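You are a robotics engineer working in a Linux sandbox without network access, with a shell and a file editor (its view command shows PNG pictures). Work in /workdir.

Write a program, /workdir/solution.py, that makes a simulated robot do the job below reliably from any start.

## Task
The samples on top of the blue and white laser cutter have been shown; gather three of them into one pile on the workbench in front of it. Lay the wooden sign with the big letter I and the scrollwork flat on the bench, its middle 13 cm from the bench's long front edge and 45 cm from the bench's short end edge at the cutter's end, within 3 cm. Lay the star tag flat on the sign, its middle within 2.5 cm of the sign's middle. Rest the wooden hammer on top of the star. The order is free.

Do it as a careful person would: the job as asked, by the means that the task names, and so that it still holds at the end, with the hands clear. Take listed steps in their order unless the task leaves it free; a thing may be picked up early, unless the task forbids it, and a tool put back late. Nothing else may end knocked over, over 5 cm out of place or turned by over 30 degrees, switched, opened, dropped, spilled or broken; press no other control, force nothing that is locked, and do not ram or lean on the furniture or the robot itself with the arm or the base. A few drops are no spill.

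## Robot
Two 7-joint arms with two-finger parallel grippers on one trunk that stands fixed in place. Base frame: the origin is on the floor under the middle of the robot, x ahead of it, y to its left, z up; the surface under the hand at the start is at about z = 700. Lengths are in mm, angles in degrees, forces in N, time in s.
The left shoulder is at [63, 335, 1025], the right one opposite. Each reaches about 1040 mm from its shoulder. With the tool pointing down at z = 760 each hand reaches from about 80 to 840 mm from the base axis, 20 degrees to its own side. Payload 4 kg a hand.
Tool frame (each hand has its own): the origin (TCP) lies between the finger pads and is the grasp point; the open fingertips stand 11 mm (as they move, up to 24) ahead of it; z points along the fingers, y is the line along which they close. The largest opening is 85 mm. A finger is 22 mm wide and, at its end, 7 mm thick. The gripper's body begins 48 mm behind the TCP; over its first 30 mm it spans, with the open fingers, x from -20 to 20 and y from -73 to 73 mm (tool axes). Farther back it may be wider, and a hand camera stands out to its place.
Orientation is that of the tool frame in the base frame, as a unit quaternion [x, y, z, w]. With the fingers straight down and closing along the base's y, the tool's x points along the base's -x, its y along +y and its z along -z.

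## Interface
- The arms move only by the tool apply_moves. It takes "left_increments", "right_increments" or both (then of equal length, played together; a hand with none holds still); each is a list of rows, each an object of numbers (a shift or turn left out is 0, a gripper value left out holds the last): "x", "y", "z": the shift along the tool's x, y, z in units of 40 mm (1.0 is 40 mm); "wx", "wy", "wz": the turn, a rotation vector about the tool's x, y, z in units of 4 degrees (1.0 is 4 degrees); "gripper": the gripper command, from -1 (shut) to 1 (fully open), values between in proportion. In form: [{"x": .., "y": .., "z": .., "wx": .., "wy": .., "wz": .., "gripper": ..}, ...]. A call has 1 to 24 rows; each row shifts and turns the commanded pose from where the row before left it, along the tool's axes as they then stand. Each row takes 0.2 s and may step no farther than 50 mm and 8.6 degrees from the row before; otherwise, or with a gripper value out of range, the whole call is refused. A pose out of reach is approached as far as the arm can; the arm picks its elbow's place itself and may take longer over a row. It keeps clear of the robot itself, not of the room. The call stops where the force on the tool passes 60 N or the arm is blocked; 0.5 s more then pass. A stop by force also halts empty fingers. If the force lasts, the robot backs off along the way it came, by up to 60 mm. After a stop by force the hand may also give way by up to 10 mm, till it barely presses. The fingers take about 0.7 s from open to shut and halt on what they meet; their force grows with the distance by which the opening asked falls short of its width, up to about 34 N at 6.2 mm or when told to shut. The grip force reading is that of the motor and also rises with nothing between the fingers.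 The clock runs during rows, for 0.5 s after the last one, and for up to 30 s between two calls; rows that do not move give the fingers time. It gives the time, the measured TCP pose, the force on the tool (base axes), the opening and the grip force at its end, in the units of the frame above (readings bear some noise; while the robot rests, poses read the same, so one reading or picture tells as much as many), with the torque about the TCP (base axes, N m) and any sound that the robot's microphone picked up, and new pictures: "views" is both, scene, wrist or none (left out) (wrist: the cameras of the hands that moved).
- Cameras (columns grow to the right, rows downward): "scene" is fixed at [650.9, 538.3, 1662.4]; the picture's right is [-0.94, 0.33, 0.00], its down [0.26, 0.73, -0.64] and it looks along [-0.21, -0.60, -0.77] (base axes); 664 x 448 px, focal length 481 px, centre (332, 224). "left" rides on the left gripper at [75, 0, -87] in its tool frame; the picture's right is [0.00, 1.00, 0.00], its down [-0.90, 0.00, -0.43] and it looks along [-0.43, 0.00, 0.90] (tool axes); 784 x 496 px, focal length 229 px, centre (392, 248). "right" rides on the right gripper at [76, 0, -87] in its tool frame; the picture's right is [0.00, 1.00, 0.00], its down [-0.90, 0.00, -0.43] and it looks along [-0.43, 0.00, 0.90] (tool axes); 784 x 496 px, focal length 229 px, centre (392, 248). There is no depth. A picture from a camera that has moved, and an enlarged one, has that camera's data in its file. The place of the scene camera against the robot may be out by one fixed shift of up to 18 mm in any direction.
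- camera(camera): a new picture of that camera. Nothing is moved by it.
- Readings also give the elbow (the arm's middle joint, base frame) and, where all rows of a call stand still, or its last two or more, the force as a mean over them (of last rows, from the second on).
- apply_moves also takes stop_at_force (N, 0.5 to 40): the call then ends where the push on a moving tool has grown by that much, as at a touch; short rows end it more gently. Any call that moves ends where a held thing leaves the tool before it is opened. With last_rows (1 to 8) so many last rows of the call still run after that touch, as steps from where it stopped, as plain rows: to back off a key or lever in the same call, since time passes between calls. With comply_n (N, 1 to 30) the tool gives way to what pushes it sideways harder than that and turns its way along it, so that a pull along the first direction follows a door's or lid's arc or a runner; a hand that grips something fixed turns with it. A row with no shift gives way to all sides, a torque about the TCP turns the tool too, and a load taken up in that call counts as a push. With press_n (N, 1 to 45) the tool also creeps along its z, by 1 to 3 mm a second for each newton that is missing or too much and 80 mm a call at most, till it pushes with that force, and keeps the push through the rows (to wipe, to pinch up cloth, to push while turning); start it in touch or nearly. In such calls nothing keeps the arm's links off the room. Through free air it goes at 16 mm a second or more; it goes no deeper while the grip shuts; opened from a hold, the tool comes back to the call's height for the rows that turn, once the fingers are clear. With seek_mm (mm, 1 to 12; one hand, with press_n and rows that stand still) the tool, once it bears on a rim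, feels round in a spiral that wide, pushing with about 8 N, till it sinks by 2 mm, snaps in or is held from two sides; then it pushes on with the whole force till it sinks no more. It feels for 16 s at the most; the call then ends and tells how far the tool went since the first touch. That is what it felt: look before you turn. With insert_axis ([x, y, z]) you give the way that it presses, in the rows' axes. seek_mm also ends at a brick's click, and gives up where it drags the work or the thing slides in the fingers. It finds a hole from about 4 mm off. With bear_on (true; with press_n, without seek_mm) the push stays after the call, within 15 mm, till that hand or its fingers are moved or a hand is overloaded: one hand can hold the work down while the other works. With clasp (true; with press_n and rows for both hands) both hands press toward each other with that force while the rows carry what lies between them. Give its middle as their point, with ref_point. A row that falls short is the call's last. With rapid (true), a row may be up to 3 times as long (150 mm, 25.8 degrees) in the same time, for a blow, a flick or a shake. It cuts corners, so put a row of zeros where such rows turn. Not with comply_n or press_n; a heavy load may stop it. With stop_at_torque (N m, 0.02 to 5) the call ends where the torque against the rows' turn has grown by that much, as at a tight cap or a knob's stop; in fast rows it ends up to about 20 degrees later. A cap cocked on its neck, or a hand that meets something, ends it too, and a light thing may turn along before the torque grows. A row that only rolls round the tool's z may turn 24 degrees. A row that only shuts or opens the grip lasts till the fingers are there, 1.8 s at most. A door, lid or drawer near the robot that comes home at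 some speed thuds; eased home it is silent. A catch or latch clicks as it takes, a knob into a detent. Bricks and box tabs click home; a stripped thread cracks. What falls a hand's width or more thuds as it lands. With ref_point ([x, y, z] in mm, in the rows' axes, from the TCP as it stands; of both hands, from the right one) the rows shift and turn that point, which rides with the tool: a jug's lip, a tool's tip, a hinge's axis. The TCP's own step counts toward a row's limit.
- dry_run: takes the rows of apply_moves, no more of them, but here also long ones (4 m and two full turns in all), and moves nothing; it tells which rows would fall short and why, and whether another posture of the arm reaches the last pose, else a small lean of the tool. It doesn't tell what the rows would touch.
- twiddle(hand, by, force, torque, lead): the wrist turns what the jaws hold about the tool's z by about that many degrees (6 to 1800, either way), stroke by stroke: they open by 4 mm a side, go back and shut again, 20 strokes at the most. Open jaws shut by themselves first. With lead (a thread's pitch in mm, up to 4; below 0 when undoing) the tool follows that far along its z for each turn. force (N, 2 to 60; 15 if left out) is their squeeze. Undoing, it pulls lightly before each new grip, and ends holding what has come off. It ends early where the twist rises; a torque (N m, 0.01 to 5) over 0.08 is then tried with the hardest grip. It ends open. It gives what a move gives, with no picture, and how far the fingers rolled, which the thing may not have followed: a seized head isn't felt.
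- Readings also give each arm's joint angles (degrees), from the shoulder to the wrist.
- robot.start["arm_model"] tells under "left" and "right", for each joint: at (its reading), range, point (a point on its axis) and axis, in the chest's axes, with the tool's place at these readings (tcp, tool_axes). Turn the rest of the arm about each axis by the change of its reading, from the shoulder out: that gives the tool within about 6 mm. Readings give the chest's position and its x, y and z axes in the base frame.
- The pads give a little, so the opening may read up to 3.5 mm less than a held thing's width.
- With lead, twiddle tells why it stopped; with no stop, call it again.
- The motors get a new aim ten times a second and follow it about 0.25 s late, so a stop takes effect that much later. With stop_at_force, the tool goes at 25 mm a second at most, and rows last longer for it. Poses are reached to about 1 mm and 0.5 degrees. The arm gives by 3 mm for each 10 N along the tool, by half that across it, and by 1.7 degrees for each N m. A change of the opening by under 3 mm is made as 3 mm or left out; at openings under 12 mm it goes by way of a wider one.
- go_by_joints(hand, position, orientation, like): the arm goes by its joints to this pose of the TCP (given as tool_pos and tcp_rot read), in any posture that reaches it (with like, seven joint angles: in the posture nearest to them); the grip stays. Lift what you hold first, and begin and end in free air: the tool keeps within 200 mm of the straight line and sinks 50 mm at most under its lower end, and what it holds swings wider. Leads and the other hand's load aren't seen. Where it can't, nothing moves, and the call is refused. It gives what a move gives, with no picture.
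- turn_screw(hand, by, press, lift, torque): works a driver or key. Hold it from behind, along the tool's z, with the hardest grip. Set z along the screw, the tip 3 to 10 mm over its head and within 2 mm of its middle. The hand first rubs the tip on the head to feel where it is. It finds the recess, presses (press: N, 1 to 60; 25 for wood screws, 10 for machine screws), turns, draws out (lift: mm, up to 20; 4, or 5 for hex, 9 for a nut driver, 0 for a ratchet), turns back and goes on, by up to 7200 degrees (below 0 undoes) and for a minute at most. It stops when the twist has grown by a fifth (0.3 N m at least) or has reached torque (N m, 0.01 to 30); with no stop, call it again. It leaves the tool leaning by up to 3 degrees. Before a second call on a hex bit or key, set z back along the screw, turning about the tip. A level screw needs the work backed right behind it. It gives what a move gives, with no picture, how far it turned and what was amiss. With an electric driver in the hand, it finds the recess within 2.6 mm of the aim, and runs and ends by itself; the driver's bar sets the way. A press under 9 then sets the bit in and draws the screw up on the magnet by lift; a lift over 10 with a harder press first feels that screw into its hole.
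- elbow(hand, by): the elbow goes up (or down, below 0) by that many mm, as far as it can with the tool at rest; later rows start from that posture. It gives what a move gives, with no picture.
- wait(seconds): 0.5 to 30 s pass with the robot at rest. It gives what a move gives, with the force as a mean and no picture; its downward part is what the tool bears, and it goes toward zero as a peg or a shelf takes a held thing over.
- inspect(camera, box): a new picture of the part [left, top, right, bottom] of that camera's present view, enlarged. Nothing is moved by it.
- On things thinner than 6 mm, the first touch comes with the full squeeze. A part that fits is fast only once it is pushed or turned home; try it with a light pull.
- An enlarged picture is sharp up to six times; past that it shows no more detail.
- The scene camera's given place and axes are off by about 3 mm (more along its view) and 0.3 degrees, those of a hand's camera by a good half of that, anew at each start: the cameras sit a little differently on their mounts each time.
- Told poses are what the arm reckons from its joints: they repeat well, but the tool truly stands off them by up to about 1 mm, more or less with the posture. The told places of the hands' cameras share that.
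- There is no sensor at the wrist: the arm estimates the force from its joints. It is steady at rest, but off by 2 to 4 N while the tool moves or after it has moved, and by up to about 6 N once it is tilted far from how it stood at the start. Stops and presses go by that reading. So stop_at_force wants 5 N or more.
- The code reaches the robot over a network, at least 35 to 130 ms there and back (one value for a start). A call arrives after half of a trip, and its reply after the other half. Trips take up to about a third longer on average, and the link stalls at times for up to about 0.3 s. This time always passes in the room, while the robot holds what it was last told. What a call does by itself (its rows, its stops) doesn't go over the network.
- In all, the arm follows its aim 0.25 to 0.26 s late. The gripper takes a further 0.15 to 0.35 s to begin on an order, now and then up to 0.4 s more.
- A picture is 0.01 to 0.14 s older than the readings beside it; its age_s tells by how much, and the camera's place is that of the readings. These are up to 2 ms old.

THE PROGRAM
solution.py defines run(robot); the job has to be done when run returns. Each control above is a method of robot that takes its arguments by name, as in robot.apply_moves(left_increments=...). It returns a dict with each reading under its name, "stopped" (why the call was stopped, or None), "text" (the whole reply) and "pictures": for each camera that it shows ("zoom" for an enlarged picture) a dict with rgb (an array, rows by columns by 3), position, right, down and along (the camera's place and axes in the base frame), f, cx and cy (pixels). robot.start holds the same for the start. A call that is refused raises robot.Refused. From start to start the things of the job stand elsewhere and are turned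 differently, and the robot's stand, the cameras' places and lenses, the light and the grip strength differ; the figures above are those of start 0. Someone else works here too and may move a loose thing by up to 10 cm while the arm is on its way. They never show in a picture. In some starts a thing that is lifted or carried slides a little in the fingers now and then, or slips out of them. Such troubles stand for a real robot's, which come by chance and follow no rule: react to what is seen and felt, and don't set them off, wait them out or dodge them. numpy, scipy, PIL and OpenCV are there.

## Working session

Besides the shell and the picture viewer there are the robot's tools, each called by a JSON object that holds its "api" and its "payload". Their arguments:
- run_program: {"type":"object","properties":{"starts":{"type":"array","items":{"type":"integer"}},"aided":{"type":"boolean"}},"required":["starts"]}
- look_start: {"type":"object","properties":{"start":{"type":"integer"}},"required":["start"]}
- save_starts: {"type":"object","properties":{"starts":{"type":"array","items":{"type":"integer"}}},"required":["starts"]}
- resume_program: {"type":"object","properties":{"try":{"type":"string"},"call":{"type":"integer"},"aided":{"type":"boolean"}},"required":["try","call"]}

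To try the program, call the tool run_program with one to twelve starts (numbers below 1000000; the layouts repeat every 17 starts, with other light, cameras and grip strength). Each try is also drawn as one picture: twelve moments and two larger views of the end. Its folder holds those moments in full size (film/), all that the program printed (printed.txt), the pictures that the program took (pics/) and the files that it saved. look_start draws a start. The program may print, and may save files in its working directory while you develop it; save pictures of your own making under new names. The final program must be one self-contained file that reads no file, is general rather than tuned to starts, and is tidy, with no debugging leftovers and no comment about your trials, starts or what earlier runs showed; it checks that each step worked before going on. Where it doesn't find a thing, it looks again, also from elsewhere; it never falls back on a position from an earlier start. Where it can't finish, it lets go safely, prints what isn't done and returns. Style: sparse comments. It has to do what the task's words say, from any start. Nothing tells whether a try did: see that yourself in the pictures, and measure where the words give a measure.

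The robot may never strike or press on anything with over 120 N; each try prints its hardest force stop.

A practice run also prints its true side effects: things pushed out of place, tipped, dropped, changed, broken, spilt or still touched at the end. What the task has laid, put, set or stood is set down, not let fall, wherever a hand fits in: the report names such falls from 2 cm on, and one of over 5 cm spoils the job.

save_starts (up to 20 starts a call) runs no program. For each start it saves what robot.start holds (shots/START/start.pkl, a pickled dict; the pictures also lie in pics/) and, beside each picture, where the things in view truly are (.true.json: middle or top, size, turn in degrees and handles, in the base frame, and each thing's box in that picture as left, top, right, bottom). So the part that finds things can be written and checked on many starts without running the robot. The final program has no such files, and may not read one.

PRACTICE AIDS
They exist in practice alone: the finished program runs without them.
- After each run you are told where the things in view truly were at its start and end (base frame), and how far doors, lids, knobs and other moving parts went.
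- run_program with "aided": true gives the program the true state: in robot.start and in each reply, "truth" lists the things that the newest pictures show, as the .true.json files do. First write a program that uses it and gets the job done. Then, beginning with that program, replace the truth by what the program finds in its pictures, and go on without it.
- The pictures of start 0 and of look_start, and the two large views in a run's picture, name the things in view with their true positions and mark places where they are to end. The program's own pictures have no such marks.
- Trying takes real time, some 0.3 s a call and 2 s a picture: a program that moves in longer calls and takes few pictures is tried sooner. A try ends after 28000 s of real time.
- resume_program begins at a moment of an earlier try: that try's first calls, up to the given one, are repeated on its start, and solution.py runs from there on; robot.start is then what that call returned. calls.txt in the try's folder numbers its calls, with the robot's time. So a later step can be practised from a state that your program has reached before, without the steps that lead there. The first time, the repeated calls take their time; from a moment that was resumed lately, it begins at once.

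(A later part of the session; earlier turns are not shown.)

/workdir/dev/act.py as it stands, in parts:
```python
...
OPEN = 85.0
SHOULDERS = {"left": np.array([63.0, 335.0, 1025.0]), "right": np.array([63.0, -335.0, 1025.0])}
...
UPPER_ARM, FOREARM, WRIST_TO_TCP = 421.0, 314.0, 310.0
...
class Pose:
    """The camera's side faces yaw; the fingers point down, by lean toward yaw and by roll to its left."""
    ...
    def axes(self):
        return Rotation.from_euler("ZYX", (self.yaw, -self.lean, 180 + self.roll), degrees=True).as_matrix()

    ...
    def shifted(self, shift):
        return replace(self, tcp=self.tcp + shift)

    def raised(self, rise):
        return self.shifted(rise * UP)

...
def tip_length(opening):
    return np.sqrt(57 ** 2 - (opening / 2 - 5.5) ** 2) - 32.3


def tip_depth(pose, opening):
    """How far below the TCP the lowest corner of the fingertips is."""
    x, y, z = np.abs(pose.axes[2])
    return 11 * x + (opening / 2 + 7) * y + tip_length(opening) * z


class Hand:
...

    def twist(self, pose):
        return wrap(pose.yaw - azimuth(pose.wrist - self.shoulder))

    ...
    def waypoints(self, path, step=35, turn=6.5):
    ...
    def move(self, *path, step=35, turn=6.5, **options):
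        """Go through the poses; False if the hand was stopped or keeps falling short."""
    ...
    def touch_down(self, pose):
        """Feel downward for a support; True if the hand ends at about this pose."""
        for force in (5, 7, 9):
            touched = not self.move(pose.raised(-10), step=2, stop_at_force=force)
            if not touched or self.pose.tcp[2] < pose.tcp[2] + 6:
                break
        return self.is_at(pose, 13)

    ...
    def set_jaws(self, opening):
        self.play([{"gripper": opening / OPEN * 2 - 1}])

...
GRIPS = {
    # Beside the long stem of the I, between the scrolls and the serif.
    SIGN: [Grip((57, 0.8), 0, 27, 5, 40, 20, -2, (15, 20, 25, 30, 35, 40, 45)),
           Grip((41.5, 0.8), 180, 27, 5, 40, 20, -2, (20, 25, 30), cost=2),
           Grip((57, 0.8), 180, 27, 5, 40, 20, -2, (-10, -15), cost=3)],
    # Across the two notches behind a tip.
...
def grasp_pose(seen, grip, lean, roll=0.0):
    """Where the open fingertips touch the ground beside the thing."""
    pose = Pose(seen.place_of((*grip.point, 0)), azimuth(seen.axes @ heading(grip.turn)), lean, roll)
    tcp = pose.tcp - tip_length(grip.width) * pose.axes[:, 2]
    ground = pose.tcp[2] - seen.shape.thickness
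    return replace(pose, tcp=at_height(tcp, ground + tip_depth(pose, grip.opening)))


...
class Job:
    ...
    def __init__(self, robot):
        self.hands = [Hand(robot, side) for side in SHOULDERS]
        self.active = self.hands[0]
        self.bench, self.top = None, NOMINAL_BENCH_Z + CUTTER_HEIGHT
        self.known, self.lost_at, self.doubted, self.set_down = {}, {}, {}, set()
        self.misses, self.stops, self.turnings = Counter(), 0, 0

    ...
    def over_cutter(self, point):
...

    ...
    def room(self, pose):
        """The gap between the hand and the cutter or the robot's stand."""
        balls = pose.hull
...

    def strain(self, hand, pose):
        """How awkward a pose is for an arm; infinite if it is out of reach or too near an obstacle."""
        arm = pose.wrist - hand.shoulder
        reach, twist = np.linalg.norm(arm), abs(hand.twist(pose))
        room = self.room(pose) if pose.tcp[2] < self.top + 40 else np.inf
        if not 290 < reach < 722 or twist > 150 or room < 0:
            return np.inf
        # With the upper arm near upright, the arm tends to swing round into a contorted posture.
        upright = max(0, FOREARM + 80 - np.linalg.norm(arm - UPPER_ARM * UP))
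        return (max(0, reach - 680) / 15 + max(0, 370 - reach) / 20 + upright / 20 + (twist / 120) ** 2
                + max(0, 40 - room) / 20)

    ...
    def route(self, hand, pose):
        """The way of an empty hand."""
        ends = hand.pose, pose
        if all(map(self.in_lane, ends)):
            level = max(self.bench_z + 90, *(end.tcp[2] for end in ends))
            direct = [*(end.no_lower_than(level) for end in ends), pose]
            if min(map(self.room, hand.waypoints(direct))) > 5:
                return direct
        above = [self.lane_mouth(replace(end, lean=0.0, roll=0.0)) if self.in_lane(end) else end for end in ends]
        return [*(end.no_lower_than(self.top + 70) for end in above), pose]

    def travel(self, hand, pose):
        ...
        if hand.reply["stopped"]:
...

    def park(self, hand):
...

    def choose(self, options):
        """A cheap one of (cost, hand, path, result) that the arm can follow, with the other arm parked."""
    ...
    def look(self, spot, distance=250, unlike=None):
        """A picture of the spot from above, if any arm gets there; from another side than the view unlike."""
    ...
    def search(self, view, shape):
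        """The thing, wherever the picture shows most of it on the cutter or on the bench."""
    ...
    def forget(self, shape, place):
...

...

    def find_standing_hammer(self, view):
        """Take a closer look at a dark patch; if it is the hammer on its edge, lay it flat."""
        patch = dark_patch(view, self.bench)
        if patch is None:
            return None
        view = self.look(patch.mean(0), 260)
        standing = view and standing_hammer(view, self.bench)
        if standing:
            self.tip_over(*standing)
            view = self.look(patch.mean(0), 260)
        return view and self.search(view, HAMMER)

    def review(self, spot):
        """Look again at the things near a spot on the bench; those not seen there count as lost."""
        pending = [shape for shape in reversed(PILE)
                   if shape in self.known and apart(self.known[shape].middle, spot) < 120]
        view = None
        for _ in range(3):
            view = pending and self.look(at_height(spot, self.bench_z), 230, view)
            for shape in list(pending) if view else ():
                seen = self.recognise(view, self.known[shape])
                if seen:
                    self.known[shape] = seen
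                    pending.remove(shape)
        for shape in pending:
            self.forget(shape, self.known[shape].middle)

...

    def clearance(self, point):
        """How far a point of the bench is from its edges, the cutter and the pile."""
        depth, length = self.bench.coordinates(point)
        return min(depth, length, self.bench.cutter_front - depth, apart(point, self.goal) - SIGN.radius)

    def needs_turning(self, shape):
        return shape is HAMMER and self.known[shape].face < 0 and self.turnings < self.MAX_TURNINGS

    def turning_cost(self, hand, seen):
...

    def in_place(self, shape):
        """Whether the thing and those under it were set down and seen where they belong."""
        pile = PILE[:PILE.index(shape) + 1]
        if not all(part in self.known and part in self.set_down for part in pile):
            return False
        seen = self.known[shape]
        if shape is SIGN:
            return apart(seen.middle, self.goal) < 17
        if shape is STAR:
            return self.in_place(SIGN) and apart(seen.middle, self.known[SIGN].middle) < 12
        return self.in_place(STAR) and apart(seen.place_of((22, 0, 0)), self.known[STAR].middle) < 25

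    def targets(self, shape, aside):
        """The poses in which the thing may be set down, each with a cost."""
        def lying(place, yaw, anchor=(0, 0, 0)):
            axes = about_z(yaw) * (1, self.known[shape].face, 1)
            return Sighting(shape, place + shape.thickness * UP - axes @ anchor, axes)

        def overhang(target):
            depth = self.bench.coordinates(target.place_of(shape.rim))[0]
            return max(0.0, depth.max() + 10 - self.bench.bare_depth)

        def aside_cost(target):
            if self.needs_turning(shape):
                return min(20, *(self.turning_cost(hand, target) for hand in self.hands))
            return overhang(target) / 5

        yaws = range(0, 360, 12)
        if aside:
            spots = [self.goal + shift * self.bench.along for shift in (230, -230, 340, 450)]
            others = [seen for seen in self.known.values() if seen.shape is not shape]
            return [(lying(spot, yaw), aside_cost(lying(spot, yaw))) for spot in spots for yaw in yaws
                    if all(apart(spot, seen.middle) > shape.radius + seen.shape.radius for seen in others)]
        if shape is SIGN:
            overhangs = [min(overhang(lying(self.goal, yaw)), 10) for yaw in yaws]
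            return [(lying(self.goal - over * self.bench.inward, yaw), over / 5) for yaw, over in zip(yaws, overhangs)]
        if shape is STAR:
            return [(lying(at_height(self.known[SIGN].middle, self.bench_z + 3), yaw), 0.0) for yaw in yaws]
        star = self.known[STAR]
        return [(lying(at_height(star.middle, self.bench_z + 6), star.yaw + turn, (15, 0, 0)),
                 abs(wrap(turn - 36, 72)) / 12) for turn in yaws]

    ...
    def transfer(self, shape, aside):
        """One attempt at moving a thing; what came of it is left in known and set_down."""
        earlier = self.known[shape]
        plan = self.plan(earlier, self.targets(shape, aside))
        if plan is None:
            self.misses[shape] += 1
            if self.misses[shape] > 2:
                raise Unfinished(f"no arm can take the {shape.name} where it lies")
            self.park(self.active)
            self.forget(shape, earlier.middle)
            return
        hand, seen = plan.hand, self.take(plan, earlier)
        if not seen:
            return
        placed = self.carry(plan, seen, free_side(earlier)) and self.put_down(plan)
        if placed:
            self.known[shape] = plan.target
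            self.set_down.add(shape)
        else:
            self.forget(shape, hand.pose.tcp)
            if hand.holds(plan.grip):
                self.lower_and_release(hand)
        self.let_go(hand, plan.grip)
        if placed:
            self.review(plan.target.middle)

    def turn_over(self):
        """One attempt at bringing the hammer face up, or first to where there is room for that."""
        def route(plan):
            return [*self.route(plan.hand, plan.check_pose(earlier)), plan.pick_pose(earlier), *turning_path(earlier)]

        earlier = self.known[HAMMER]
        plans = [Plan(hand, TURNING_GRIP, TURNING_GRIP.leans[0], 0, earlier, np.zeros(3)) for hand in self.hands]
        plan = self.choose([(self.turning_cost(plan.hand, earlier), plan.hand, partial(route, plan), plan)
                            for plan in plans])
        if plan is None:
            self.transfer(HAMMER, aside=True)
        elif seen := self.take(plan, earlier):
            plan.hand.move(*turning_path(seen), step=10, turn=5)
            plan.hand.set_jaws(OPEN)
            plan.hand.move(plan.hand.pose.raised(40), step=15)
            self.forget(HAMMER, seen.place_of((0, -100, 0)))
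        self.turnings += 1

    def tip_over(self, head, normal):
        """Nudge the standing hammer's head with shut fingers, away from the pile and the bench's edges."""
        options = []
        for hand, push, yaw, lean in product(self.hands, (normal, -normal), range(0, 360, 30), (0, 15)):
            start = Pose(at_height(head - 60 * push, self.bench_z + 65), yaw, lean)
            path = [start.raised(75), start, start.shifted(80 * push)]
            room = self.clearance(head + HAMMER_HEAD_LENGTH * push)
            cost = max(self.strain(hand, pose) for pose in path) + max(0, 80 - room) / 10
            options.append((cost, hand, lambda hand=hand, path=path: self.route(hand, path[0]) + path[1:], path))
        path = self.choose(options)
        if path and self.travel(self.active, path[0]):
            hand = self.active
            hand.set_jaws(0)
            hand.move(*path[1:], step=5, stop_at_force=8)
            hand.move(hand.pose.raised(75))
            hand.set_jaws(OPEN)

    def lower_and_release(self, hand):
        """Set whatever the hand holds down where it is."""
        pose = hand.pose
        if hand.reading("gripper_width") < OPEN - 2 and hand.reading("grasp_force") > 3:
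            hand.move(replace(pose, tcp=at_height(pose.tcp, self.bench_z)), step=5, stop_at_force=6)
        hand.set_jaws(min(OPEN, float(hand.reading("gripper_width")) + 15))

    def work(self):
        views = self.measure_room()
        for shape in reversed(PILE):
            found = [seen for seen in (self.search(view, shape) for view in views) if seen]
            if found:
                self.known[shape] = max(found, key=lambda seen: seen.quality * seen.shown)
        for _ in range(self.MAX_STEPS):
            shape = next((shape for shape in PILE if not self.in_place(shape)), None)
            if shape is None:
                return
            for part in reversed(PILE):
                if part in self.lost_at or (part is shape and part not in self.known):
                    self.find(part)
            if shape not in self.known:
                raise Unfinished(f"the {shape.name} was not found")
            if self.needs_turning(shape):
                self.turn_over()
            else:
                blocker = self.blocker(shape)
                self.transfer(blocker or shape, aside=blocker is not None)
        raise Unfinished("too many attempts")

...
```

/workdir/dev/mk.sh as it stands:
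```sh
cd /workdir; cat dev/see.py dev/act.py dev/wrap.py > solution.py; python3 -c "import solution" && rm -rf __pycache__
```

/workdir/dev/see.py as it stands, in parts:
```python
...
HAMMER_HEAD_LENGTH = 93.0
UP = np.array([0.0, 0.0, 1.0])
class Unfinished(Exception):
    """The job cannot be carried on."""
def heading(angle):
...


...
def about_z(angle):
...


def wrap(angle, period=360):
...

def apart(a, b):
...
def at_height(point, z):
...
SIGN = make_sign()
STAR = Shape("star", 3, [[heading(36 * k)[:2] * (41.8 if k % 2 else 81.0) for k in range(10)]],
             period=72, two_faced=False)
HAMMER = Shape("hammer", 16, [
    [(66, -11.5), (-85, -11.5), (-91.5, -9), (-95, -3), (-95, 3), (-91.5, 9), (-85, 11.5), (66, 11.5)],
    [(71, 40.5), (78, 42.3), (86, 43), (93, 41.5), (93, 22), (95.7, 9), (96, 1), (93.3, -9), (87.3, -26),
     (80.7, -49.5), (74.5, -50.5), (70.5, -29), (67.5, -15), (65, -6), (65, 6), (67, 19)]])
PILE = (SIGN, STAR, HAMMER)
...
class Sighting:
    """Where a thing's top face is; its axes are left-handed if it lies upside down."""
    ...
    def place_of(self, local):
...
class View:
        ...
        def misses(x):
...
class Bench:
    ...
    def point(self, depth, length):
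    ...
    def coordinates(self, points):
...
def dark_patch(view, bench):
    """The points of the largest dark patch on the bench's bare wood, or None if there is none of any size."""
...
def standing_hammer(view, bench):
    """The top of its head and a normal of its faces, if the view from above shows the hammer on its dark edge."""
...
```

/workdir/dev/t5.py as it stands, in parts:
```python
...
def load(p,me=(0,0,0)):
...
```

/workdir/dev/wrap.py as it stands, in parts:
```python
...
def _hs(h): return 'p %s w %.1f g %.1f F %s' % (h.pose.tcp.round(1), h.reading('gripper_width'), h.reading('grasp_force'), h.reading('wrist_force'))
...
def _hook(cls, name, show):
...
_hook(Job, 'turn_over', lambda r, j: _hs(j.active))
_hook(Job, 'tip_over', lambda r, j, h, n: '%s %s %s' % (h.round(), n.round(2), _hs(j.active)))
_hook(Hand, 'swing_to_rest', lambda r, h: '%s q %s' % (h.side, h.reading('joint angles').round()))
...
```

View /workdir/runs/038_start12/film.png

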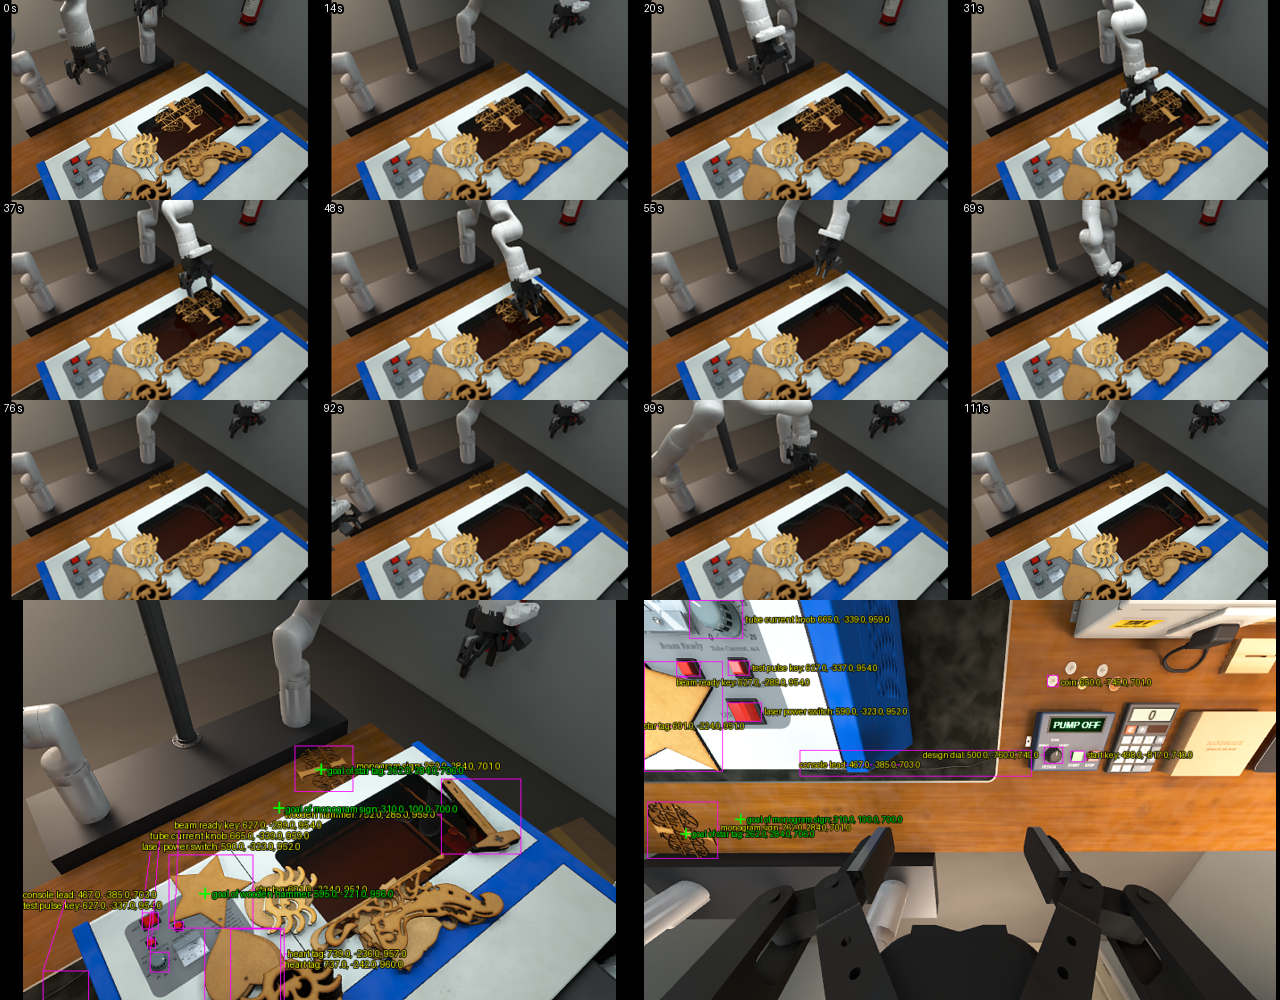

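```bash
cd /workdir && cat dev/see.py dev/act.py > dev/cur.py && cat > dev/t18.py <<'E'
import sys; sys.path.insert(0,'/workdir/dev'); sys.dont_write_bytecode=True
from cur import *
def job(x0,y0=550):
    j=Job.__new__(Job); j.top=951.; j.bench=Bench(np.array([x0,y0,701.]),heading(0),heading(-90),348.,237.)
    j.hands=[]
    for s in SHOULDERS:
        h=Hand.__new__(Hand); h.side=s; h.shoulder=SHOULDERS[s]; j.hands.append(h)
    return j
if __name__=='__main__':
  for x0 in (180,230,280):
    j=job(x0)
    for sh in PILE:
        print(x0,sh.name,'percent of yaws with no grip; columns length 100..800')
        for depth in (40,80,130,180,230,270):
            row=[]
            for length in range(100,801,100):
                bad=0
                for yaw in range(0,360,20):
                    s=Sighting(sh,j.bench.point(depth,length)+sh.thickness*UP,about_z(yaw))
                    bad+=not any(np.isfinite(j.strain(h,grasp_pose(s,g,l,r).raised(35))) for g in GRIPS[sh] for l in g.leans for r in g.rolls for h in j.hands)
                row.append(round(bad/18*100))
            if any(row): print('  depth %3d'%depth,' '.join('%3d'%r for r in row))
E
time python3 dev/t18.py; python3 - <<'E'
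import pickle
st=pickle.load(open('/workdir/shots/0/start.pkl','rb'))
print(st['arm_model']['left'])
E
```

```text
180 sign percent of yaws with no grip; columns length 100..800
  depth  40  89  83  72  67  67  67  67  72
  depth  80  72  33  22  17  17  17  17  22
  depth 130  17  22   0   0   0   0   0   0
  depth 180   0   6   0   0   0   0   0   0
  depth 230  11   6   0   0   0   0   0   0
  depth 270  33  22  11   6   6   6   6  11
180 star percent of yaws with no grip; columns length 100..800
  depth  40 100 100 100 100 100 100 100 100
  depth  80   6   6   0   0   0   0   0   0
180 hammer percent of yaws with no grip; columns length 100..800
  depth  40  44  11  11  11  11  11  11  17
  depth  80  11   0   0   0   0   0   0   0
230 sign percent of yaws with no grip; columns length 100..800
  depth  40  44  11   0   0   0   0   6   6
  depth  80  17  22   0   0   0   0   0   0
  depth 130   0   6   0   0   0   0   0   0
  depth 270  17  17   6   6   6   6   6   6
230 star percent of yaws with no grip; columns length 100..800
230 hammer percent of yaws with no grip; columns length 100..800
  depth  40  11   0   0   0   0   0   0   0
280 sign percent of yaws with no grip; columns length 100..800
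  depth  40  17  22   0   0   0   0   0   0
  depth  80   0   6   0   0   0   0   0   0
  depth 270   6   6   6   6   6   6   6   6
280 star percent of yaws with no grip; columns length 100..800
280 hammer percent of yaws with no grip; columns length 100..800
{'at': [31.23, 4.01, -0.5, 71.5, 0.02, 104.55, 148.28], 'range': [[-175.0, 175.0], [-126.0, 126.0], [-175.0, 175.0], [2.0, 145.0], [-175.0, 175.0], [-117.0, 117.0], [-175.0, 175.0]], 'point': [[60.0, 330.0, -128.4], [62.8, 334.6, 0.0], [78.7, 332.4, 209.9], [87.9, 319.4, 419.7], [256.2, 207.9, 471.9], [343.4, 153.8, 498.4], [343.1, 153.7, 330.9]], 'axis': [[0.0, 0.0, -1.0], [0.5184, 0.8551, 0.0], [0.0598, -0.0363, 0.9976], [0.5258, 0.8506, -0.0006], [0.8236, -0.509, 0.2501], [0.5257, 0.8507, -0.0002], [-0.0011, 0.0004, -1.0]], 'slides': [False, False, False, False, False, False, False], 'tcp': [342.9, 153.8, 188.9], 'tool_axes': [[-1.0, -0.0001, 0.0011], [-0.0001, 1.0, 0.0004], [-0.0011, 0.0004, -1.0]]}
real	0m4.955s
user	0m4.765s
sys	0m0.158s
```

```bash
cd /workdir && python3 - <<'E'
a=open('dev/act.py').read()
def rep(x,y):
    global a
    assert a.count(x)==1,(a.count(x),x)
    a=a.replace(x,y)
rep('''            if min(map(self.room, hand.waypoints(direct))) > 5:
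                return direct
''','''            if all(self.room(way) > 5 and hand.reach(way) > 255 for way in hand.waypoints(direct)):
                return direct
''')
rep('''    def twist(self, pose):''','''    def reach(self, pose):
        return np.linalg.norm(pose.wrist - self.shoulder)

    def twist(self, pose):''')
rep('''        arm = pose.wrist - hand.shoulder
        reach, twist = np.linalg.norm(arm), abs(hand.twist(pose))
''','''        reach, twist = hand.reach(pose), abs(hand.twist(pose))
''')
rep("np.linalg.norm(arm - UPPER_ARM * UP))","np.linalg.norm(pose.wrist - hand.shoulder - UPPER_ARM * UP))")
rep('''        self.known, self.lost_at, self.doubted, self.set_down = {}, {}, {}, set()
''','''        self.known, self.lost_at, self.doubted = {}, {}, {}
        self.set_down, self.slipped = set(), set()
''')
rep('''        return shape is HAMMER and self.known[shape].face < 0 and self.turnings < self.MAX_TURNINGS
''','''        """Whether it is the hammer and a fall has left it face down."""
        seen = self.known[shape]
        return (shape is HAMMER and shape in self.slipped and seen.face < 0 and not self.over_cutter(seen.middle)
                and self.turnings < self.MAX_TURNINGS)
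''')
rep('''        return self.in_place(STAR) and apart(seen.place_of((22, 0, 0)), self.known[STAR].middle) < 25
''','''        balanced = apart(seen.place_of((22, 0, 0)), self.known[STAR].middle) < 25
        return self.in_place(STAR) and balanced and not self.needs_turning(shape)
''')
rep('''            others = [seen for seen in self.known.values() if seen.shape is not shape]
            return [(lying(spot, yaw), aside_cost(lying(spot, yaw))) for spot in spots for yaw in yaws
                    if all(apart(spot, seen.middle) > shape.radius + seen.shape.radius for seen in others)]
''','''            return [(lying(spot, yaw), aside_cost(lying(spot, yaw))) for spot in spots for yaw in yaws
                    if all(apart(spot, seen.middle) > (60 if other is shape else shape.radius + other.radius)
                           for other, seen in self.known.items())]
''')
rep('''            if self.misses[shape] > 2:
                raise Unfinished(f"no arm can take the {shape.name} where it lies")
            self.park(self.active)
''','''            if self.misses[shape] > 4:
                raise Unfinished(f"no arm can take the {shape.name} where it lies")
            if not self.over_cutter(earlier.middle):
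                self.draw_within_reach(earlier)
            self.park(self.active)
''')
rep('''            self.forget(shape, hand.pose.tcp)
''','''            self.slipped.add(shape)
            self.forget(shape, hand.pose.tcp)
''')
# the recovery moves get a section of their own
turn=a[a.index("    def turn_over(self):"):a.index("    def tip_over(self, head, normal):")]
tip=a[a.index("    def tip_over(self, head, normal):"):a.index("    def lower_and_release(self, hand):")]
a=a.replace(turn,'').replace(tip,'')
standing=a[a.index("    def find_standing_hammer(self, view):"):a.index("    def review(self, spot):")]
a=a.replace(standing,'')
helpers=a[a.index("    def clearance(self, point):"):a.index("    def in_place(self, shape):")]
a=a.replace(helpers,'')
clearance=helpers[:helpers.index("    def needs_turning")]
helpers=helpers[len(clearance):]
rep('''    def work(self):''','''    # -- after a fall

'''+clearance+'''    def push(self, strokes, pressing):
        """Move shut fingertips along one of the strokes (start, shift, cost), if pressing then on what lies there."""
        def route(hand, path):
            return self.route(hand, path[0]) + path[1:]

        options = []
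        for (start, shift, cost), yaw, lean in product(strokes, range(0, 360, 30), range(-30, 31, 15)):
            pose = Pose(start, yaw, lean)
            pose = replace(pose, tcp=at_height(start - tip_length(0) * pose.axes[:, 2], start[2] + tip_depth(pose, 0)))
            path = [pose.raised(75), pose, pose.shifted(shift)]
            options += [(cost + abs(lean) / 20 + max(self.strain(hand, way) for way in path), hand,
                         partial(route, hand, path), path) for hand in self.hands]
        path = self.choose(options)
        if not path or not self.travel(self.active, path[0]):
            return
        hand, (_, start, end) = self.active, path
        hand.set_jaws(0)
        if not pressing:
            hand.move(start, end, step=5, stop_at_force=8)
        elif hand.move(start.raised(15), stop_at_force=12) and hand.touch_down(start):
            hand.move(hand.pose.shifted(end.tcp - start.tcp), step=8, press_n=6)
        hand.move(hand.pose.raised(75))
        hand.set_jaws(OPEN)

    def draw_within_reach(self, seen):
        """Slide a thing that no arm can grip along the bench, to where one can."""
        def cost(shift):
            moved = replace(seen, middle=seen.middle + shift)
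            strain = min(self.strain(hand, grasp_pose(moved, grip, lean).raised(35))
                         for hand, grip in product(self.hands, GRIPS[seen.shape]) for lean in grip.leans)
            return min(strain, 10) + max(0, 120 - self.clearance(moved.middle)) / 10 + np.linalg.norm(shift) / 100

        shifts = [length * heading(angle) for length in (70, 140) for angle in range(0, 360, 30)]
        shifts = sorted((shift for shift in shifts if self.bench.coordinates(seen.middle + shift)[0] > 60), key=cost)
        self.push([(seen.place_of((20, 0, 0)), shift, cost(shift)) for shift in shifts[:5]], pressing=True)

    def find_standing_hammer(self, view):
        """Take a closer look at a dark patch; if it is the hammer on its edge, tip it over where there is room."""
        patch = dark_patch(view, self.bench)
        if patch is None:
            return None
        view = self.look(patch.mean(0), 260)
        standing = view and standing_hammer(view, self.bench)
        if standing:
            head, normal = standing
            self.push([(at_height(head - 60 * way, self.bench_z + 40), 80 * way,
                        max(0, 80 - self.clearance(head + HAMMER_HEAD_LENGTH * way)) / 10)
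                       for way in (normal, -normal)], pressing=False)
            view = self.look(patch.mean(0), 260)
        return view and self.search(view, HAMMER)

'''+helpers+turn+'''    # -- the whole

    def work(self):''')
open('dev/act.py','w').write(a)
w=open('dev/wrap.py').read()
w=w.replace("_hook(Job, 'tip_over', lambda r, j, h, n: '%s %s %s' % (h.round(), n.round(2), _hs(j.active)))","_hook(Job, 'push', lambda r, j, s, pressing: '%s %s yaw %.0f lean %.0f %s' % ([(a.round(), b.round(), round(float(c),1)) for a,b,c in s[:2]], j.active.side, j.active.pose.yaw, j.active.pose.lean, _hs(j.active)))")
open('dev/wrap.py','w').write(w)
E
awk 'length>120' dev/see.py dev/act.py
sed -n 25,36p runs/038_start12/calls.txt
cat > dev/res12.py <<'E'
def _setup(j):
    j.top = 951.0
    j.bench = Bench(np.array([179.7, 548.2, 701.0]), heading(0), heading(-90), 346.0, 235.0)
    j.lost_at[SIGN] = j.hands[0].pose.tcp
    return []
Job.measure_room = _setup
def _init(h, robot, side):
    h.robot, h.side, h.reply, h.shoulder = robot, side, robot.start, SHOULDERS[side]
    h.rest = Pose(np.array([515.0, np.sign(h.shoulder[1]) * 545, 1080.0]), 0.0)
    h.mount_error = np.array([0.5, 0.4, 1.4] if side == 'left' else [1.1, -0.1, 2.7])
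Hand.__init__ = _init
E
cat dev/see.py dev/act.py dev/res12.py dev/wrap.py > solution.py && python3 -B -c "import solution"
```

```text
25 47.9 s apply_moves
26 49.5 s apply_moves
27 50.4 s apply_moves
28 52.0 s apply_moves
29 54.9 s apply_moves
30 56.1 s apply_moves
31 57.4 s apply_moves
32 59.2 s apply_moves
33 62.4 s apply_moves
34 64.6 s go_by_joints
35 64.8 s dry_run
36 69.2 s apply_moves
```

{"api": "resume_program", "payload": {"try": "038_start12", "call": 32, "aided": true}}

```text
start 12: the program ran to its end; ended at 464 s after 254 calls; force stops 0; side effects: none; picture: runs/039_start12/film.png
truly, at the start (base frame, mm): monogram sign middle [656.0, 87.0, 951.0], turned -90.0 degrees; bench front top [310.0, -620.0, 700.0], turned -90.0 degrees; star tag middle [601.0, -224.0, 951.0], turned -90.0 degrees; wooden hammer middle [752.0, 285.0, 959.0], turned -13.0 degrees; laser power switch middle [590.0, -323.0, 952.0], turned to 11.0 degrees (shut -11.0, open 11.0); beam ready key middle [627.0, -289.0, 954.0], slid to -0.0 (shut 0.0, open 3.0); pumpkin tag middle [690.0, -125.0, 951.0], turned -90.0 degrees; spider cutout middle [698.0, -109.0, 957.0], turned -36.0 degrees; spider cutout middle [697.0, -113.0, 954.0], turned -38.0 degrees; test pulse key middle [627.0, -337.0, 954.0], slid to -0.0 (shut 0.0, open 3.0); tube current knob middle [665.0, -339.0, 959.0], turned to 81.0 degrees (shut 0.0, open 270.0); heart tag middle [737.0, -242.0, 960.0], turned -90.0 degrees; heart tag middle [739.0, -236.0, 957.0], turned -87.0 degrees; heart tag middle [739.0, -236.0, 954.0], turned -87.0 degrees; heart tag middle [740.0, -236.0, 951.0], turned -87.0 degrees; laser lid middle [672.0, 103.0, 945.0], turned to -0.0 degrees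 (shut 0.0, open 100.0)
truly, at the end (base frame, mm): monogram sign middle [312.0, 100.0, 701.0], turned 29.0 degrees; bench front top [310.0, -620.0, 700.0], turned -90.0 degrees; star tag middle [313.0, 102.0, 704.0], turned 12.0 degrees; wooden hammer middle [320.0, 110.0, 715.0], turned -143.0 degrees; laser power switch middle [590.0, -323.0, 952.0], turned to 11.0 degrees (shut -11.0, open 11.0); test pulse key middle [627.0, -337.0, 954.0], slid to -0.0 (shut 0.0, open 3.0); tube current knob middle [665.0, -339.0, 959.0], turned to 81.0 degrees (shut 0.0, open 270.0); beam ready key middle [627.0, -289.0, 954.0], slid to -0.0 (shut 0.0, open 3.0); design dial middle [500.0, -760.0, 749.0], turned to 50.0 degrees (shut 0.0, open 100.0); heart tag middle [738.0, -241.0, 960.0], turned -91.0 degrees; white string middle [489.0, 397.0, 701.0]; heart tag middle [739.0, -236.0, 957.0], turned -87.0 degrees; console lead middle [467.0, -385.0, 703.0]; start key middle [498.0, -817.0, 740.0], slid to -0.0 (shut 0.0, open 3.0); coin middle [650.0, -745.0, 701.0], turned -90.0 degrees
truly, parts that move: laser power switch turns from -11 (shut) to 11 (open) degrees: 11 at the start, 11 to 11 on the way, 11 at the end; beam ready key slides from 0 (shut) to 3 (open) mm: -0 at the start, -0 to -0 on the way, -0 at the end; test pulse key slides from 0 (shut) to 3 (open) mm: -0 at the start, -0 to -0 on the way, -0 at the end; tube current knob turns from 0 (shut) to 270 (open) degrees: 81 at the start, 81 to 81 on the way, 81 at the end; laser lid turns from 0 (shut) to 100 (open) degrees: -0 at the start, -0 to -0 on the way, -0 at the end; design dial turns from 0 (shut) to 100 (open) degrees: 50 at the start, 50 to 50 on the way, 50 at the end; start key slides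 from 0 (shut) to 3 (open) mm: -0 at the start, -0 to -0 on the way, -0 at the end
The pile is complete.
```

```bash
cd /workdir && cp dev/final_v3.py solution.py; d=$(ls -d runs/* | tail -1); echo $d; grep -v -e swing_to $d/events.txt | cut -c1-260 | head -40; cut -c1-130 $d/trace.txt | head -24
```

```text
runs/039_start12
  0  59.2 measure_room top 951.0 goal [309.7  98.2 701. ] front 346 bare 235 mounts [array([0.5, 0.4, 1.4]), array([ 1.1, -0.1,  2.7])]
  0  59.2   options [('left', 2.5, (30, 20)), ('right', 1.3, (0, 20))]
  5  71.5 look [518. 201. 701.] left yaw 30 lean 20
  5  71.5 search sign: sign [264.3 284.5 703.8] yaw -102.7 f-1 q 0.59/0.80 T [262.0, 284.0, 701.0] -12.0 180
  5  71.5   options []
  5  71.5 plan None
  5  71.5   options [('left', 4.2, (300, -30)), ('right', 2.4, (30, 0))]
  8  77.6   dry: right hand would fall short: row 3 (row 3: joint 4 at its end (1 is at the shoulder); short by 12.0 mm and 0.0 degrees; another posture of the arm reaches the l
  9  77.6   dry: right hand would fall short: row 3 (row 3: joint 4 at its end (1 is at the shoulder); short by 9.0 mm and 0.0 degrees; another posture of the arm reaches the la
 18 100.0 push [(array([260., 265., 704.]), array([61., 35.,  0.]), 1.1), (array([260., 265., 704.]), array([ 70., 121.,   0.]), 1.4)] right yaw 0 lean 0 p [320.1 299.5 798.2] w 85.1 g 0.1 F [ 0.8  0.4 -0.8]
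 22 110.2   options [('left', 3.9, (-120, 20)), ('right', 2.1, (120, 10))]
 26 118.2 look [264. 285. 701.] right yaw 120 lean 10
 26 118.2 search sign: sign [298.9 304.3 703.8] yaw -102.0 f-1 q 0.65/1.00 T [299.0, 305.0, 701.0] -12.0 180
 26 118.2   options [('left', 11.7, (0, 40)), ('right', 5.2, (180, 20))]
 27 118.2 plan sign right turn 180 lean 20 roll 0 pickyaw 78 placeyaw 120 target [309.7  98.2 704. ] by 0
 30 124.5 recognise sign [299.7 304.6 703.5] yaw -101.9 f-1 q 0.62/0.99 T [299.0, 305.0, 701.0] -12.0 180 d [ 0.8  0.3 -0.3]
 37 136.2   STOP stopped in row 1 (right hand): the held thing left the tool; the commanded pose is now the measured one
 37 136.2 pick False p [289.  258.6 729.3] w 18.4 g 3.1 F [-0.8  1.4 -0.1] off [0.4 2.5 3.6]
 40 140.4   options [('left', 3.3, (120, 10)), ('right', 0.9, (105, 10))]
 43 143.8 look [300. 305. 701.] right yaw 105 lean 10
 43 143.8 search sign: sign [300.2 305.  703.9] yaw -102.0 f-1 q 0.64/1.00 T [300.0, 305.0, 701.0] -12.0 180
 43 143.8   options [('left', 11.6, (0, 40)), ('right', 6.2, (180, 20))]
 44 143.8 plan sign right turn 180 lean 20 roll 0 pickyaw 78 placeyaw 120 target [309.7  98.2 704. ] by 0
 47 149.8 recognise sign [300.7 304.8 703.3] yaw -102.0 f-1 q 0.62/0.99 T [300.0, 305.0, 701.0] -12.0 180 d [ 0.5 -0.2 -0.6]
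 54 160.2   STOP stopped in row 1 (right hand): the held thing left the tool; the commanded pose is now the measured one
 54 160.2 pick False p [290.7 257.2 729.1] w 18.1 g 3.9 F [-0.1  1.3  0.1] off [1.1 0.9 3.6]
 57 164.1   options [('left', 3.3, (120, 10)), ('right', 0.9, (90, 10))]
 60 168.7 look [301. 305. 701.] right yaw 90 lean 10
 60 168.7 search sign: sign [302.2 304.7 703.9] yaw -101.6 f-1 q 0.63/1.00 T [301.0, 305.0, 701.0] -12.0 180
 60 168.7   options [('left', 11.3, (0, 40)), ('right', 6.6, (180, -10))]
 61 168.7 plan sign right turn 180 lean -10 roll 0 pickyaw 78 placeyaw 120 target [309.7  98.2 704. ] by 0
 64 174.6 recognise sign [302.4 304.7 703.3] yaw -101.6 f-1 q 0.52/0.91 T [301.0, 305.0, 701.0] -12.0 180 d [ 0.2 -0.  -0.6]
 71 184.6 pick True p [291.6 255.1 725. ] w 28.3 g 35.3 F [-0.9 -0.8  3.9] off [0.6 2.  0.3]
 73 186.9   STOP stopped in row 2 (right hand): the held thing left the tool; the commanded pose is now the measured one
 73 186.9 carry False p [287.1 258.1 736.7] w 17.7 g 0.1 F [-0.5 -0.7 -0.3]
 76 191.0   options [('left', 3.1, (105, 10)), ('right', 0.9, (105, 10))]
 79 194.8 look [287. 258. 701.] right yaw 105 lean 10
 79 194.8 search sign: sign [301.4 307.7 703.9] yaw -103.2 f-1 q 0.64/0.89 T [301.0, 308.0, 701.0] -13.0 180
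 79 194.8   options [('left', 11.3, (0, 40)), ('right', 6.0, (180, -10))]
 80 194.8 plan sign right turn 180 lean -10 roll 0 pickyaw 77 placeyaw 120 target [309.7  98.2 704. ] by 0
1 62.2 l p[514.7, 544.8, 1079.5] q[-41  30 -29  64  14  89  15] w84.7 g0.0 F[-0.8, 0.0, 0.4] 
2 64.4 l p[515.2, 545.1, 1080.5] q[-24  27   2  65  -1  88  26] w84.7 g0.0 F[-0.4, -0.5, -0.8] 
4 69.7 l p[407.4, 136.0, 837.6] q[  45   27    2  121   36   31 -105] w84.7 g0.1 F[1.7, -0.1, -1.5] 
5 71.5 l p[404.7, 135.2, 837.3] q[  47   27    3  122   38   30 -107] w84.7 g0.0 F[1.6, -0.4, -1.5] 
6 76.8 l p[514.7, 545.3, 1080.3] q[-23  27   4  65  -2  88  27] w84.7 g0.0 F[-0.2, -0.3, -0.8] 
7 77.6 l p[514.4, 544.7, 1080.4] q[-23  26   4  66  -2  88  26] w84.7 g0.1 F[-0.3, 0.1, -0.7] 
11 83.9 r p[375.8, 260.2, 1021.5] q[ 61  64  -8   4   8 112 -62] w85.1 g0.1 F[0.9, 0.1, 0.0] 
12 86.4 r p[259.7, 263.6, 802.4] q[ 69  56  -6  62   6  62 -75] w85.1 g0.0 F[-0.4, 1.1, -0.2] 
13 88.8 r p[259.9, 264.1, 802.8] q[ 69  56  -6  62   5  62 -74] w0.0 g28.9 F[-0.5, 0.8, -0.7] 
14 91.8 r p[259.8, 264.4, 742.5] q[ 69  61  -5  63   5  56 -74] w0.0 g28.6 F[0.3, 0.0, 0.1] 
15 94.7 r p[260.1, 264.7, 727.0] q[ 69  63  -5  63   6  55 -75] w0.0 g25.6 F[-0.9, 0.1, 0.9] stopped in row 11 (right hand): the f
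16 97.1 r p[319.4, 300.8, 726.8] q[ 66  70  -5  44   5  66 -70] w0.0 g25.9 F[-2.8, -0.6, 6.8] 
17 98.3 r p[319.2, 299.4, 797.7] q[ 66  65  -5  42   5  73 -70] w0.0 g28.6 F[0.9, 0.6, -1.9] 
18 100.0 r p[320.1, 299.5, 798.2] q[ 66  65  -5  42   5  73 -70] w85.1 g0.1 F[0.8, 0.4, -0.8] 
19 102.0 r p[359.4, 298.6, 953.4] q[ 64  70  -4   2   4 107 -65] w85.1 g0.0 F[0.5, 1.0, 0.3] 
20 106.7 r p[469.0, -274.9, 1061.4] q[ 9 14  3 87 -1 79 -7] w85.1 g0.0 F[0.0, -1.1, 0.0] 
21 109.0 r p[515.8, -545.3, 1079.5] q[-20  27  11  65  -5  89  29] w85.1 g0.1 F[0.3, 0.2, 0.2] 
22 110.2 r p[515.6, -544.4, 1079.6] q[-23  27   4  65  -2  88  27] w85.1 g0.1 F[-0.2, -0.1, -0.1] 
24 115.7 r p[386.5, 193.8, 965.6] q[ 45  48 -31  53  21  82  51] w85.1 g0.1 F[0.3, -0.8, -1.2] 
25 117.2 r p[314.8, 194.8, 858.8] q[ 42  48 -33  78  19  54  45] w85.1 g0.1 F[0.0, -0.3, -1.1] 
26 118.2 r p[316.4, 194.8, 857.6] q[ 42  48 -33  78  19  54  46] w85.1 g0.0 F[-0.3, 0.2, -1.3] 
28 121.7 r p[287.8, 255.1, 787.1] q[ 59  49 -14  89  15  24  -1] w85.1 g0.0 F[-1.2, 1.0, -0.3] 
29 123.5 r p[288.1, 255.4, 757.4] q[ 59  52 -12  90  16  20  -1] w85.1 g0.0 F[-0.7, -0.1, 0.3] 
30 124.5 r p[287.3, 256.1, 756.7] q[ 60  52 -12  90  15  20  -1] w85.1 g0.1 F[-0.4, 0.5, -0.5] 
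```

```bash
cd /workdir; md5sum solution.py; d=runs/039_start12; grep -v -e swing_to -e options -e ' look ' $d/events.txt | cut -c1-150 | tail -n +21; sed -n 25,34p $d/trace.txt | cut -c1-170; ls $d/pics | grep png | tr '\n' ' '
```

```text
75a3918a00d1a0a5337fe8949e4217a5  solution.py
 73 186.9   STOP stopped in row 2 (right hand): the held thing left the tool; the commanded pose is now the measured one
 73 186.9 carry False p [287.1 258.1 736.7] w 17.7 g 0.1 F [-0.5 -0.7 -0.3]
 79 194.8 search sign: sign [301.4 307.7 703.9] yaw -103.2 f-1 q 0.64/0.89 T [301.0, 308.0, 701.0] -13.0 180
 80 194.8 plan sign right turn 180 lean -10 roll 0 pickyaw 77 placeyaw 120 target [309.7  98.2 704. ] by 0
 83 201.1 recognise sign [301.8 308.1 703.3] yaw -103.1 f-1 q 0.50/0.90 T [301.0, 308.0, 701.0] -13.0 180 d [ 0.4  0.4 -0.6]
 90 211.6 pick True p [289.8 257.1 725.3] w 27.6 g 28.3 F [0.1 0.2 3.4] off [0.7 0.3 0.7]
 93 216.6 carry True p [336.4  52.  738.2] w 27.6 g 28.5 F [ 0.2 -0.6 -0.2]
 96 220.6 put_down True p [334.4  51.5 726.2] w 27.6 g 28.0 F [ 0.6 -0.7  0. ] off [-1.  -0.6  0.8]
102 227.8 recognise sign [311.3 100.1 703.7] yaw -61.4 f-1 q 0.63/1.00 T [310.0, 100.0, 701.0] 29.0 180 d [ 1.6  1.9 -0.3]
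105 233.2 search star: None
108 236.8 search star: None
111 241.7 search star: star [ 596.1 -221.4  953.8] yaw 66.2 f1 q 0.80/1.00 T [601.0, -224.0, 951.0] -90.0 0
112 241.7 plan star right turn 288 lean 30 roll 0 pickyaw -6 placeyaw 120 target [311.3 100.1 707. ] by -186
115 247.7 recognise star [ 596.1 -222.2  953.4] yaw 66.3 f1 q 0.60/0.96 T [601.0, -224.0, 951.0] -90.0 0 d [-0.  -0.8 -0.4]
122 256.7 pick True p [ 579.  -220.7  966.8] w 80.8 g 21.5 F [-0.2 -1.2  8.5] off [-0.3 -0.2  1.3]
126 268.0 carry True p [320.8  85.9 739.1] w 80.8 g 20.7 F [ 0.   1.4 -1.8]
129 272.9 put_down True p [319.8  84.3 719.6] w 80.8 g 20.3 F [-1.6  1.1 -1.5] off [ 0.  -1.1  0.5]
135 279.4 recognise star [313.1  97.3 706.5] yaw -168.0 f1 q 0.84/1.00 T [311.0, 104.0, 704.0] 35.0 2 d [ 1.8 -2.8 -0.5]
135 279.4 recognise None sign
138 282.8 recognise None sign
141 286.1 recognise None sign
144 288.6 search sign: None
147 291.8 search sign: None
150 296.0 search sign: sign [322.9 198.3 704.1] yaw -99.3 f-1 q 0.68/0.95 T [322.0, 198.0, 701.0] -9.0 180
151 296.0 plan star right turn 288 lean 30 roll 0 pickyaw 120 placeyaw 120 target [ 309.7 -351.8  704. ] by 0
154 302.3 recognise star [312.9  98.  705.9] yaw -168.1 f1 q 0.86/0.97 T [311.0, 104.0, 704.0] 35.0 2 d [-0.2  0.6 -0.6]
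161 310.7 pick True p [322.1  82.6 716.5] w 82.1 g 28.5 F [-2. -1.  8.] off [ 0.8 -0.7 -1.1]
164 317.4 carry True p [ 318.  -366.4  738.6] w 82.1 g 27.8 F [-0.9  1.5 -1.3]
167 322.0 put_down True p [ 319.3 -366.1  717.6] w 82.1 g 28.3 F [-1.6 -0.1 -3.1] off [1.1 0.4 1.5]
173 328.4 recognise star [ 309.6 -350.2  703.5] yaw -167.3 f1 q 0.90/1.00 T [307.0, -344.0, 701.0] 36.0 0 d [-0.1  1.6 -0.5]
174 328.4 plan sign right turn 180 lean -10 roll 0 pickyaw 81 placeyaw 120 target [309.7  98.2 704. ] by 0
177 335.9 recognise sign [323.4 197.8 702.9] yaw -99.3 f-1 q 0.57/0.91 T [322.0, 198.0, 701.0] -9.0 180 d [ 0.5 -0.5 -1.2]
184 346.6 pick True p [313.7 146.9 725.2] w 27.9 g 34.7 F [-1.  -0.3  4.6] off [-0.3  1.1  0.9]
187 351.1 carry True p [334.7  51.6 739.7] w 27.9 g 34.9 F [-0.7 -0.1 -0.5]
190 355.2 put_down True p [336.   52.4 726.6] w 27.9 g 34.5 F [0.2 0.  0.3] off [0.6 0.3 1.2]
196 362.3 recognise sign [312.2  99.5 703.6] yaw -61.0 f-1 q 0.62/1.00 T [312.0, 100.0, 701.0] 29.0 180 d [ 2.5  1.3 -0.4]
197 362.3 plan star right turn 288 lean 30 roll 0 pickyaw 121 placeyaw 96 target [312.2  99.5 707. ] by 0
200 369.1 recognise star [ 309.5 -350.   703.1] yaw -167.3 f1 q 0.86/0.97 T [307.0, -344.0, 701.0] 36.0 0 d [-0.   0.2 -0.5]
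207 377.4 pick True p [ 318.9 -364.8  716.5] w 81.5 g 27.4 F [-0.8 -0.2  7.4] off [ 0.7 -0.3  1.6]
210 384.2 carry True p [314.7  82.1 739.1] w 80.4 g 20.7 F [-1.   1.  -1.3]
213 388.9 put_down True p [313.8  82.2 720.8] w 80.4 g 21.3 F [-0.7  1.5 -0.5] off [-0.2 -0.5  1.7]
219 395.6 recognise star [313.3  95.7 706.6] yaw 168.1 f1 q 0.75/1.00 T [313.0, 102.0, 704.0] 12.0 0 d [ 1.1 -3.8 -0.4]
219 395.6 recognise sign [312.6  99.4 703.2] yaw -61.0 f-1 q 0.57/1.00 T [312.0, 100.0, 701.0] 29.0 180 d [ 0.4 -0.1 -0.4]
222 400.2 search hammer: None
225 405.5 search hammer: hammer [756.1 291.4 967.2] yaw -13.4 f1 q 0.75/1.00 T [752.0, 285.0, 959.0] -13.0 0
228 415.7 plan hammer left turn 0 lean 20 roll 0 pickyaw -13 placeyaw -144 target [325.4 104.6 723. ] by 207
231 421.3 recognise hammer [753.8 293.6 967.2] yaw -14.0 f1 q 0.65/1.00 T [752.0, 285.0, 959.0] -13.0 0 d [-2.3  2.2 -0. ]
238 432.6 pick True p [770.  290.1 979.5] w 23.2 g 36.0 F [ 0.3 -0.6  0.5] off [0.  0.5 4.6]
242 444.1 carry True p [313.4  95.8 753.9] w 23.2 g 36.3 F [-1.   0.3  0.9]
245 449.1 put_down True p [311.3  94.3 735.5] w 23.2 g 36.3 F [-1.1  0.3 -1.6] off [-0.7 -0.5 -2.2]
251 456.3 recognise hammer [324.2 106.9 723.1] yaw -144.2 f1 q 0.74/0.89 T [320.0, 110.0, 715.0] -143.0 0 d [-1.2  2.3  0.1]
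251 456.3 recognise star [312.8  98.  706.5] yaw 23.3 f1 q 0.88/1.00 T [313.0, 102.0, 704.0] 12.0 0 d [-0.5  2.3 -0.2]
251 456.3 recognise sign [312.  101.6 702.8] yaw -61.5 f-1 q 0.56/1.00 T [312.0, 100.0, 701.0] 29.0 180 d [-0.6  2.2 -0.4]
31 126.4 r p[287.5, 256.2, 756.1] q[ 60  52 -12  90  16  20  -1] w40.1 g0.0 F[-0.1, 1.0, -0.8] 
32 127.2 r p[288.7, 256.0, 750.9] q[ 59  52 -12  90  16  20  -1] w40.1 g0.1 F[-1.1, 1.1, -1.1] 
33 128.4 r p[288.9, 255.7, 737.8] q[ 60  54 -11  90  16  18  -2] w40.1 g0.0 F[0.0, 0.6, -0.4] 
34 129.2 r p[288.2, 256.2, 738.2] q[ 60  54 -12  90  16  18  -1] w40.1 g0.1 F[0.1, 0.3, -0.2] 
35 131.8 r p[288.6, 256.4, 724.9] q[ 60  55 -11  90  16  17  -2] w40.1 g0.1 F[-0.6, -0.2, -1.3] stopped in row 10 (right hand): the force on the tool changed by as much a
36 132.7 r p[288.7, 256.6, 724.8] q[ 60  55 -11  90  16  17  -2] w40.5 g0.5 F[-0.9, -1.2, 1.4] 
37 136.2 r p[289.0, 258.6, 729.3] q[ 60  55 -11  90  16  16  -1] w18.4 g3.1 F[-0.8, 1.4, -0.1] stopped in row 1 (right hand): the held thing left the tool; the commanded 
38 137.4 r p[288.9, 258.5, 729.3] q[ 60  55 -11  90  16  16  -1] w40.5 g0.0 F[-0.9, 1.7, -1.0] 
39 138.8 r p[289.3, 258.9, 759.9] q[ 59  52 -12  90  16  20  -1] w40.5 g0.2 F[0.5, 0.2, -2.0] 
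40 140.4 r p[288.8, 258.7, 759.3] q[ 59  52 -12  90  16  20  -1] w85.1 g0.0 F[-0.1, 0.2, -2.3] 
049_left.png 076_right.png 081_right.png 096_right.png 101_right.png 116_right.png 120_right.png 137_right.png 142_right.png 163_right.png 167_right.png 170_right.png 173_right.png 178_right.png 200_right.png 203_right.png 206_right.png 210_right.png 213_right.png 216_right.png 220_right.png 241_right.png 245_right.png 266_right.png 270_right.png 290_right.png 294_right.png 297_right.png 304_left.png 325_left.png 
```

```bash
cd /workdir && python3 - <<'E'
import glob,re,collections
st=collections.defaultdict(list)
for f in sorted(glob.glob('runs/01[2-9]*/events.txt')+glob.glob('runs/0[23]*/events.txt')):
    cur=None
    for l in open(f):
        m=re.search(r'plan (sign) (\w+) turn (\d+) lean (-?\d+)',l)
        if m: cur=(m[3],int(m[4]))
        elif ' plan ' in l: cur=None
        m=re.search(r'pick (True|False) p \[\s*\S+\s+\S+\s+([\d.]+)\s*\] w (\S+) g (\S+)',l)
        if m and cur: st[cur+('bench' if float(m[2])<900 else 'top',)].append((f.split('/')[1],m[1],m[3]))
for k in sorted(st):
    v=st[k]; print(k,len(v),'fails',[x for x in v if x[1]=='False'], v if k[0]=='180' and k[1]>0 else '')
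E
```

```text
('0', 15, 'bench') 28 fails [('020_start56', 'False', '20.3'), ('020_start56', 'False', '19.5'), ('020_start56', 'False', '20.8'), ('020_start56', 'False', '20.3'), ('020_start56', 'False', '16.3'), ('020_start56', 'False', '16.3')] 
('0', 15, 'top') 14 fails [] 
('0', 20, 'bench') 1 fails [] 
('0', 20, 'top') 4 fails [] 
('0', 25, 'bench') 1 fails [] 
('0', 25, 'top') 49 fails [] 
('0', 30, 'top') 1 fails [] 
('0', 35, 'top') 10 fails [] 
('0', 40, 'top') 5 fails [] 
('180', -15, 'bench') 2 fails [] 
('180', -10, 'bench') 4 fails [('020_start56', 'False', '20.3')] 
('180', 20, 'bench') 3 fails [('020_start56', 'False', '20.0'), ('039_start12', 'False', '18.4'), ('039_start12', 'False', '18.1')] [('020_start56', 'False', '20.0'), ('039_start12', 'False', '18.4'), ('039_start12', 'False', '18.1')]
```

```bash
cd /workdir && python3 - <<'E'
import cv2,numpy as np
d='runs/039_start12/pics/'
cv2.imwrite('view/x.png',np.hstack([cv2.imread(d+n+'_right.png') for n in ('081','116')]))
E
```

```text
(no output)
```

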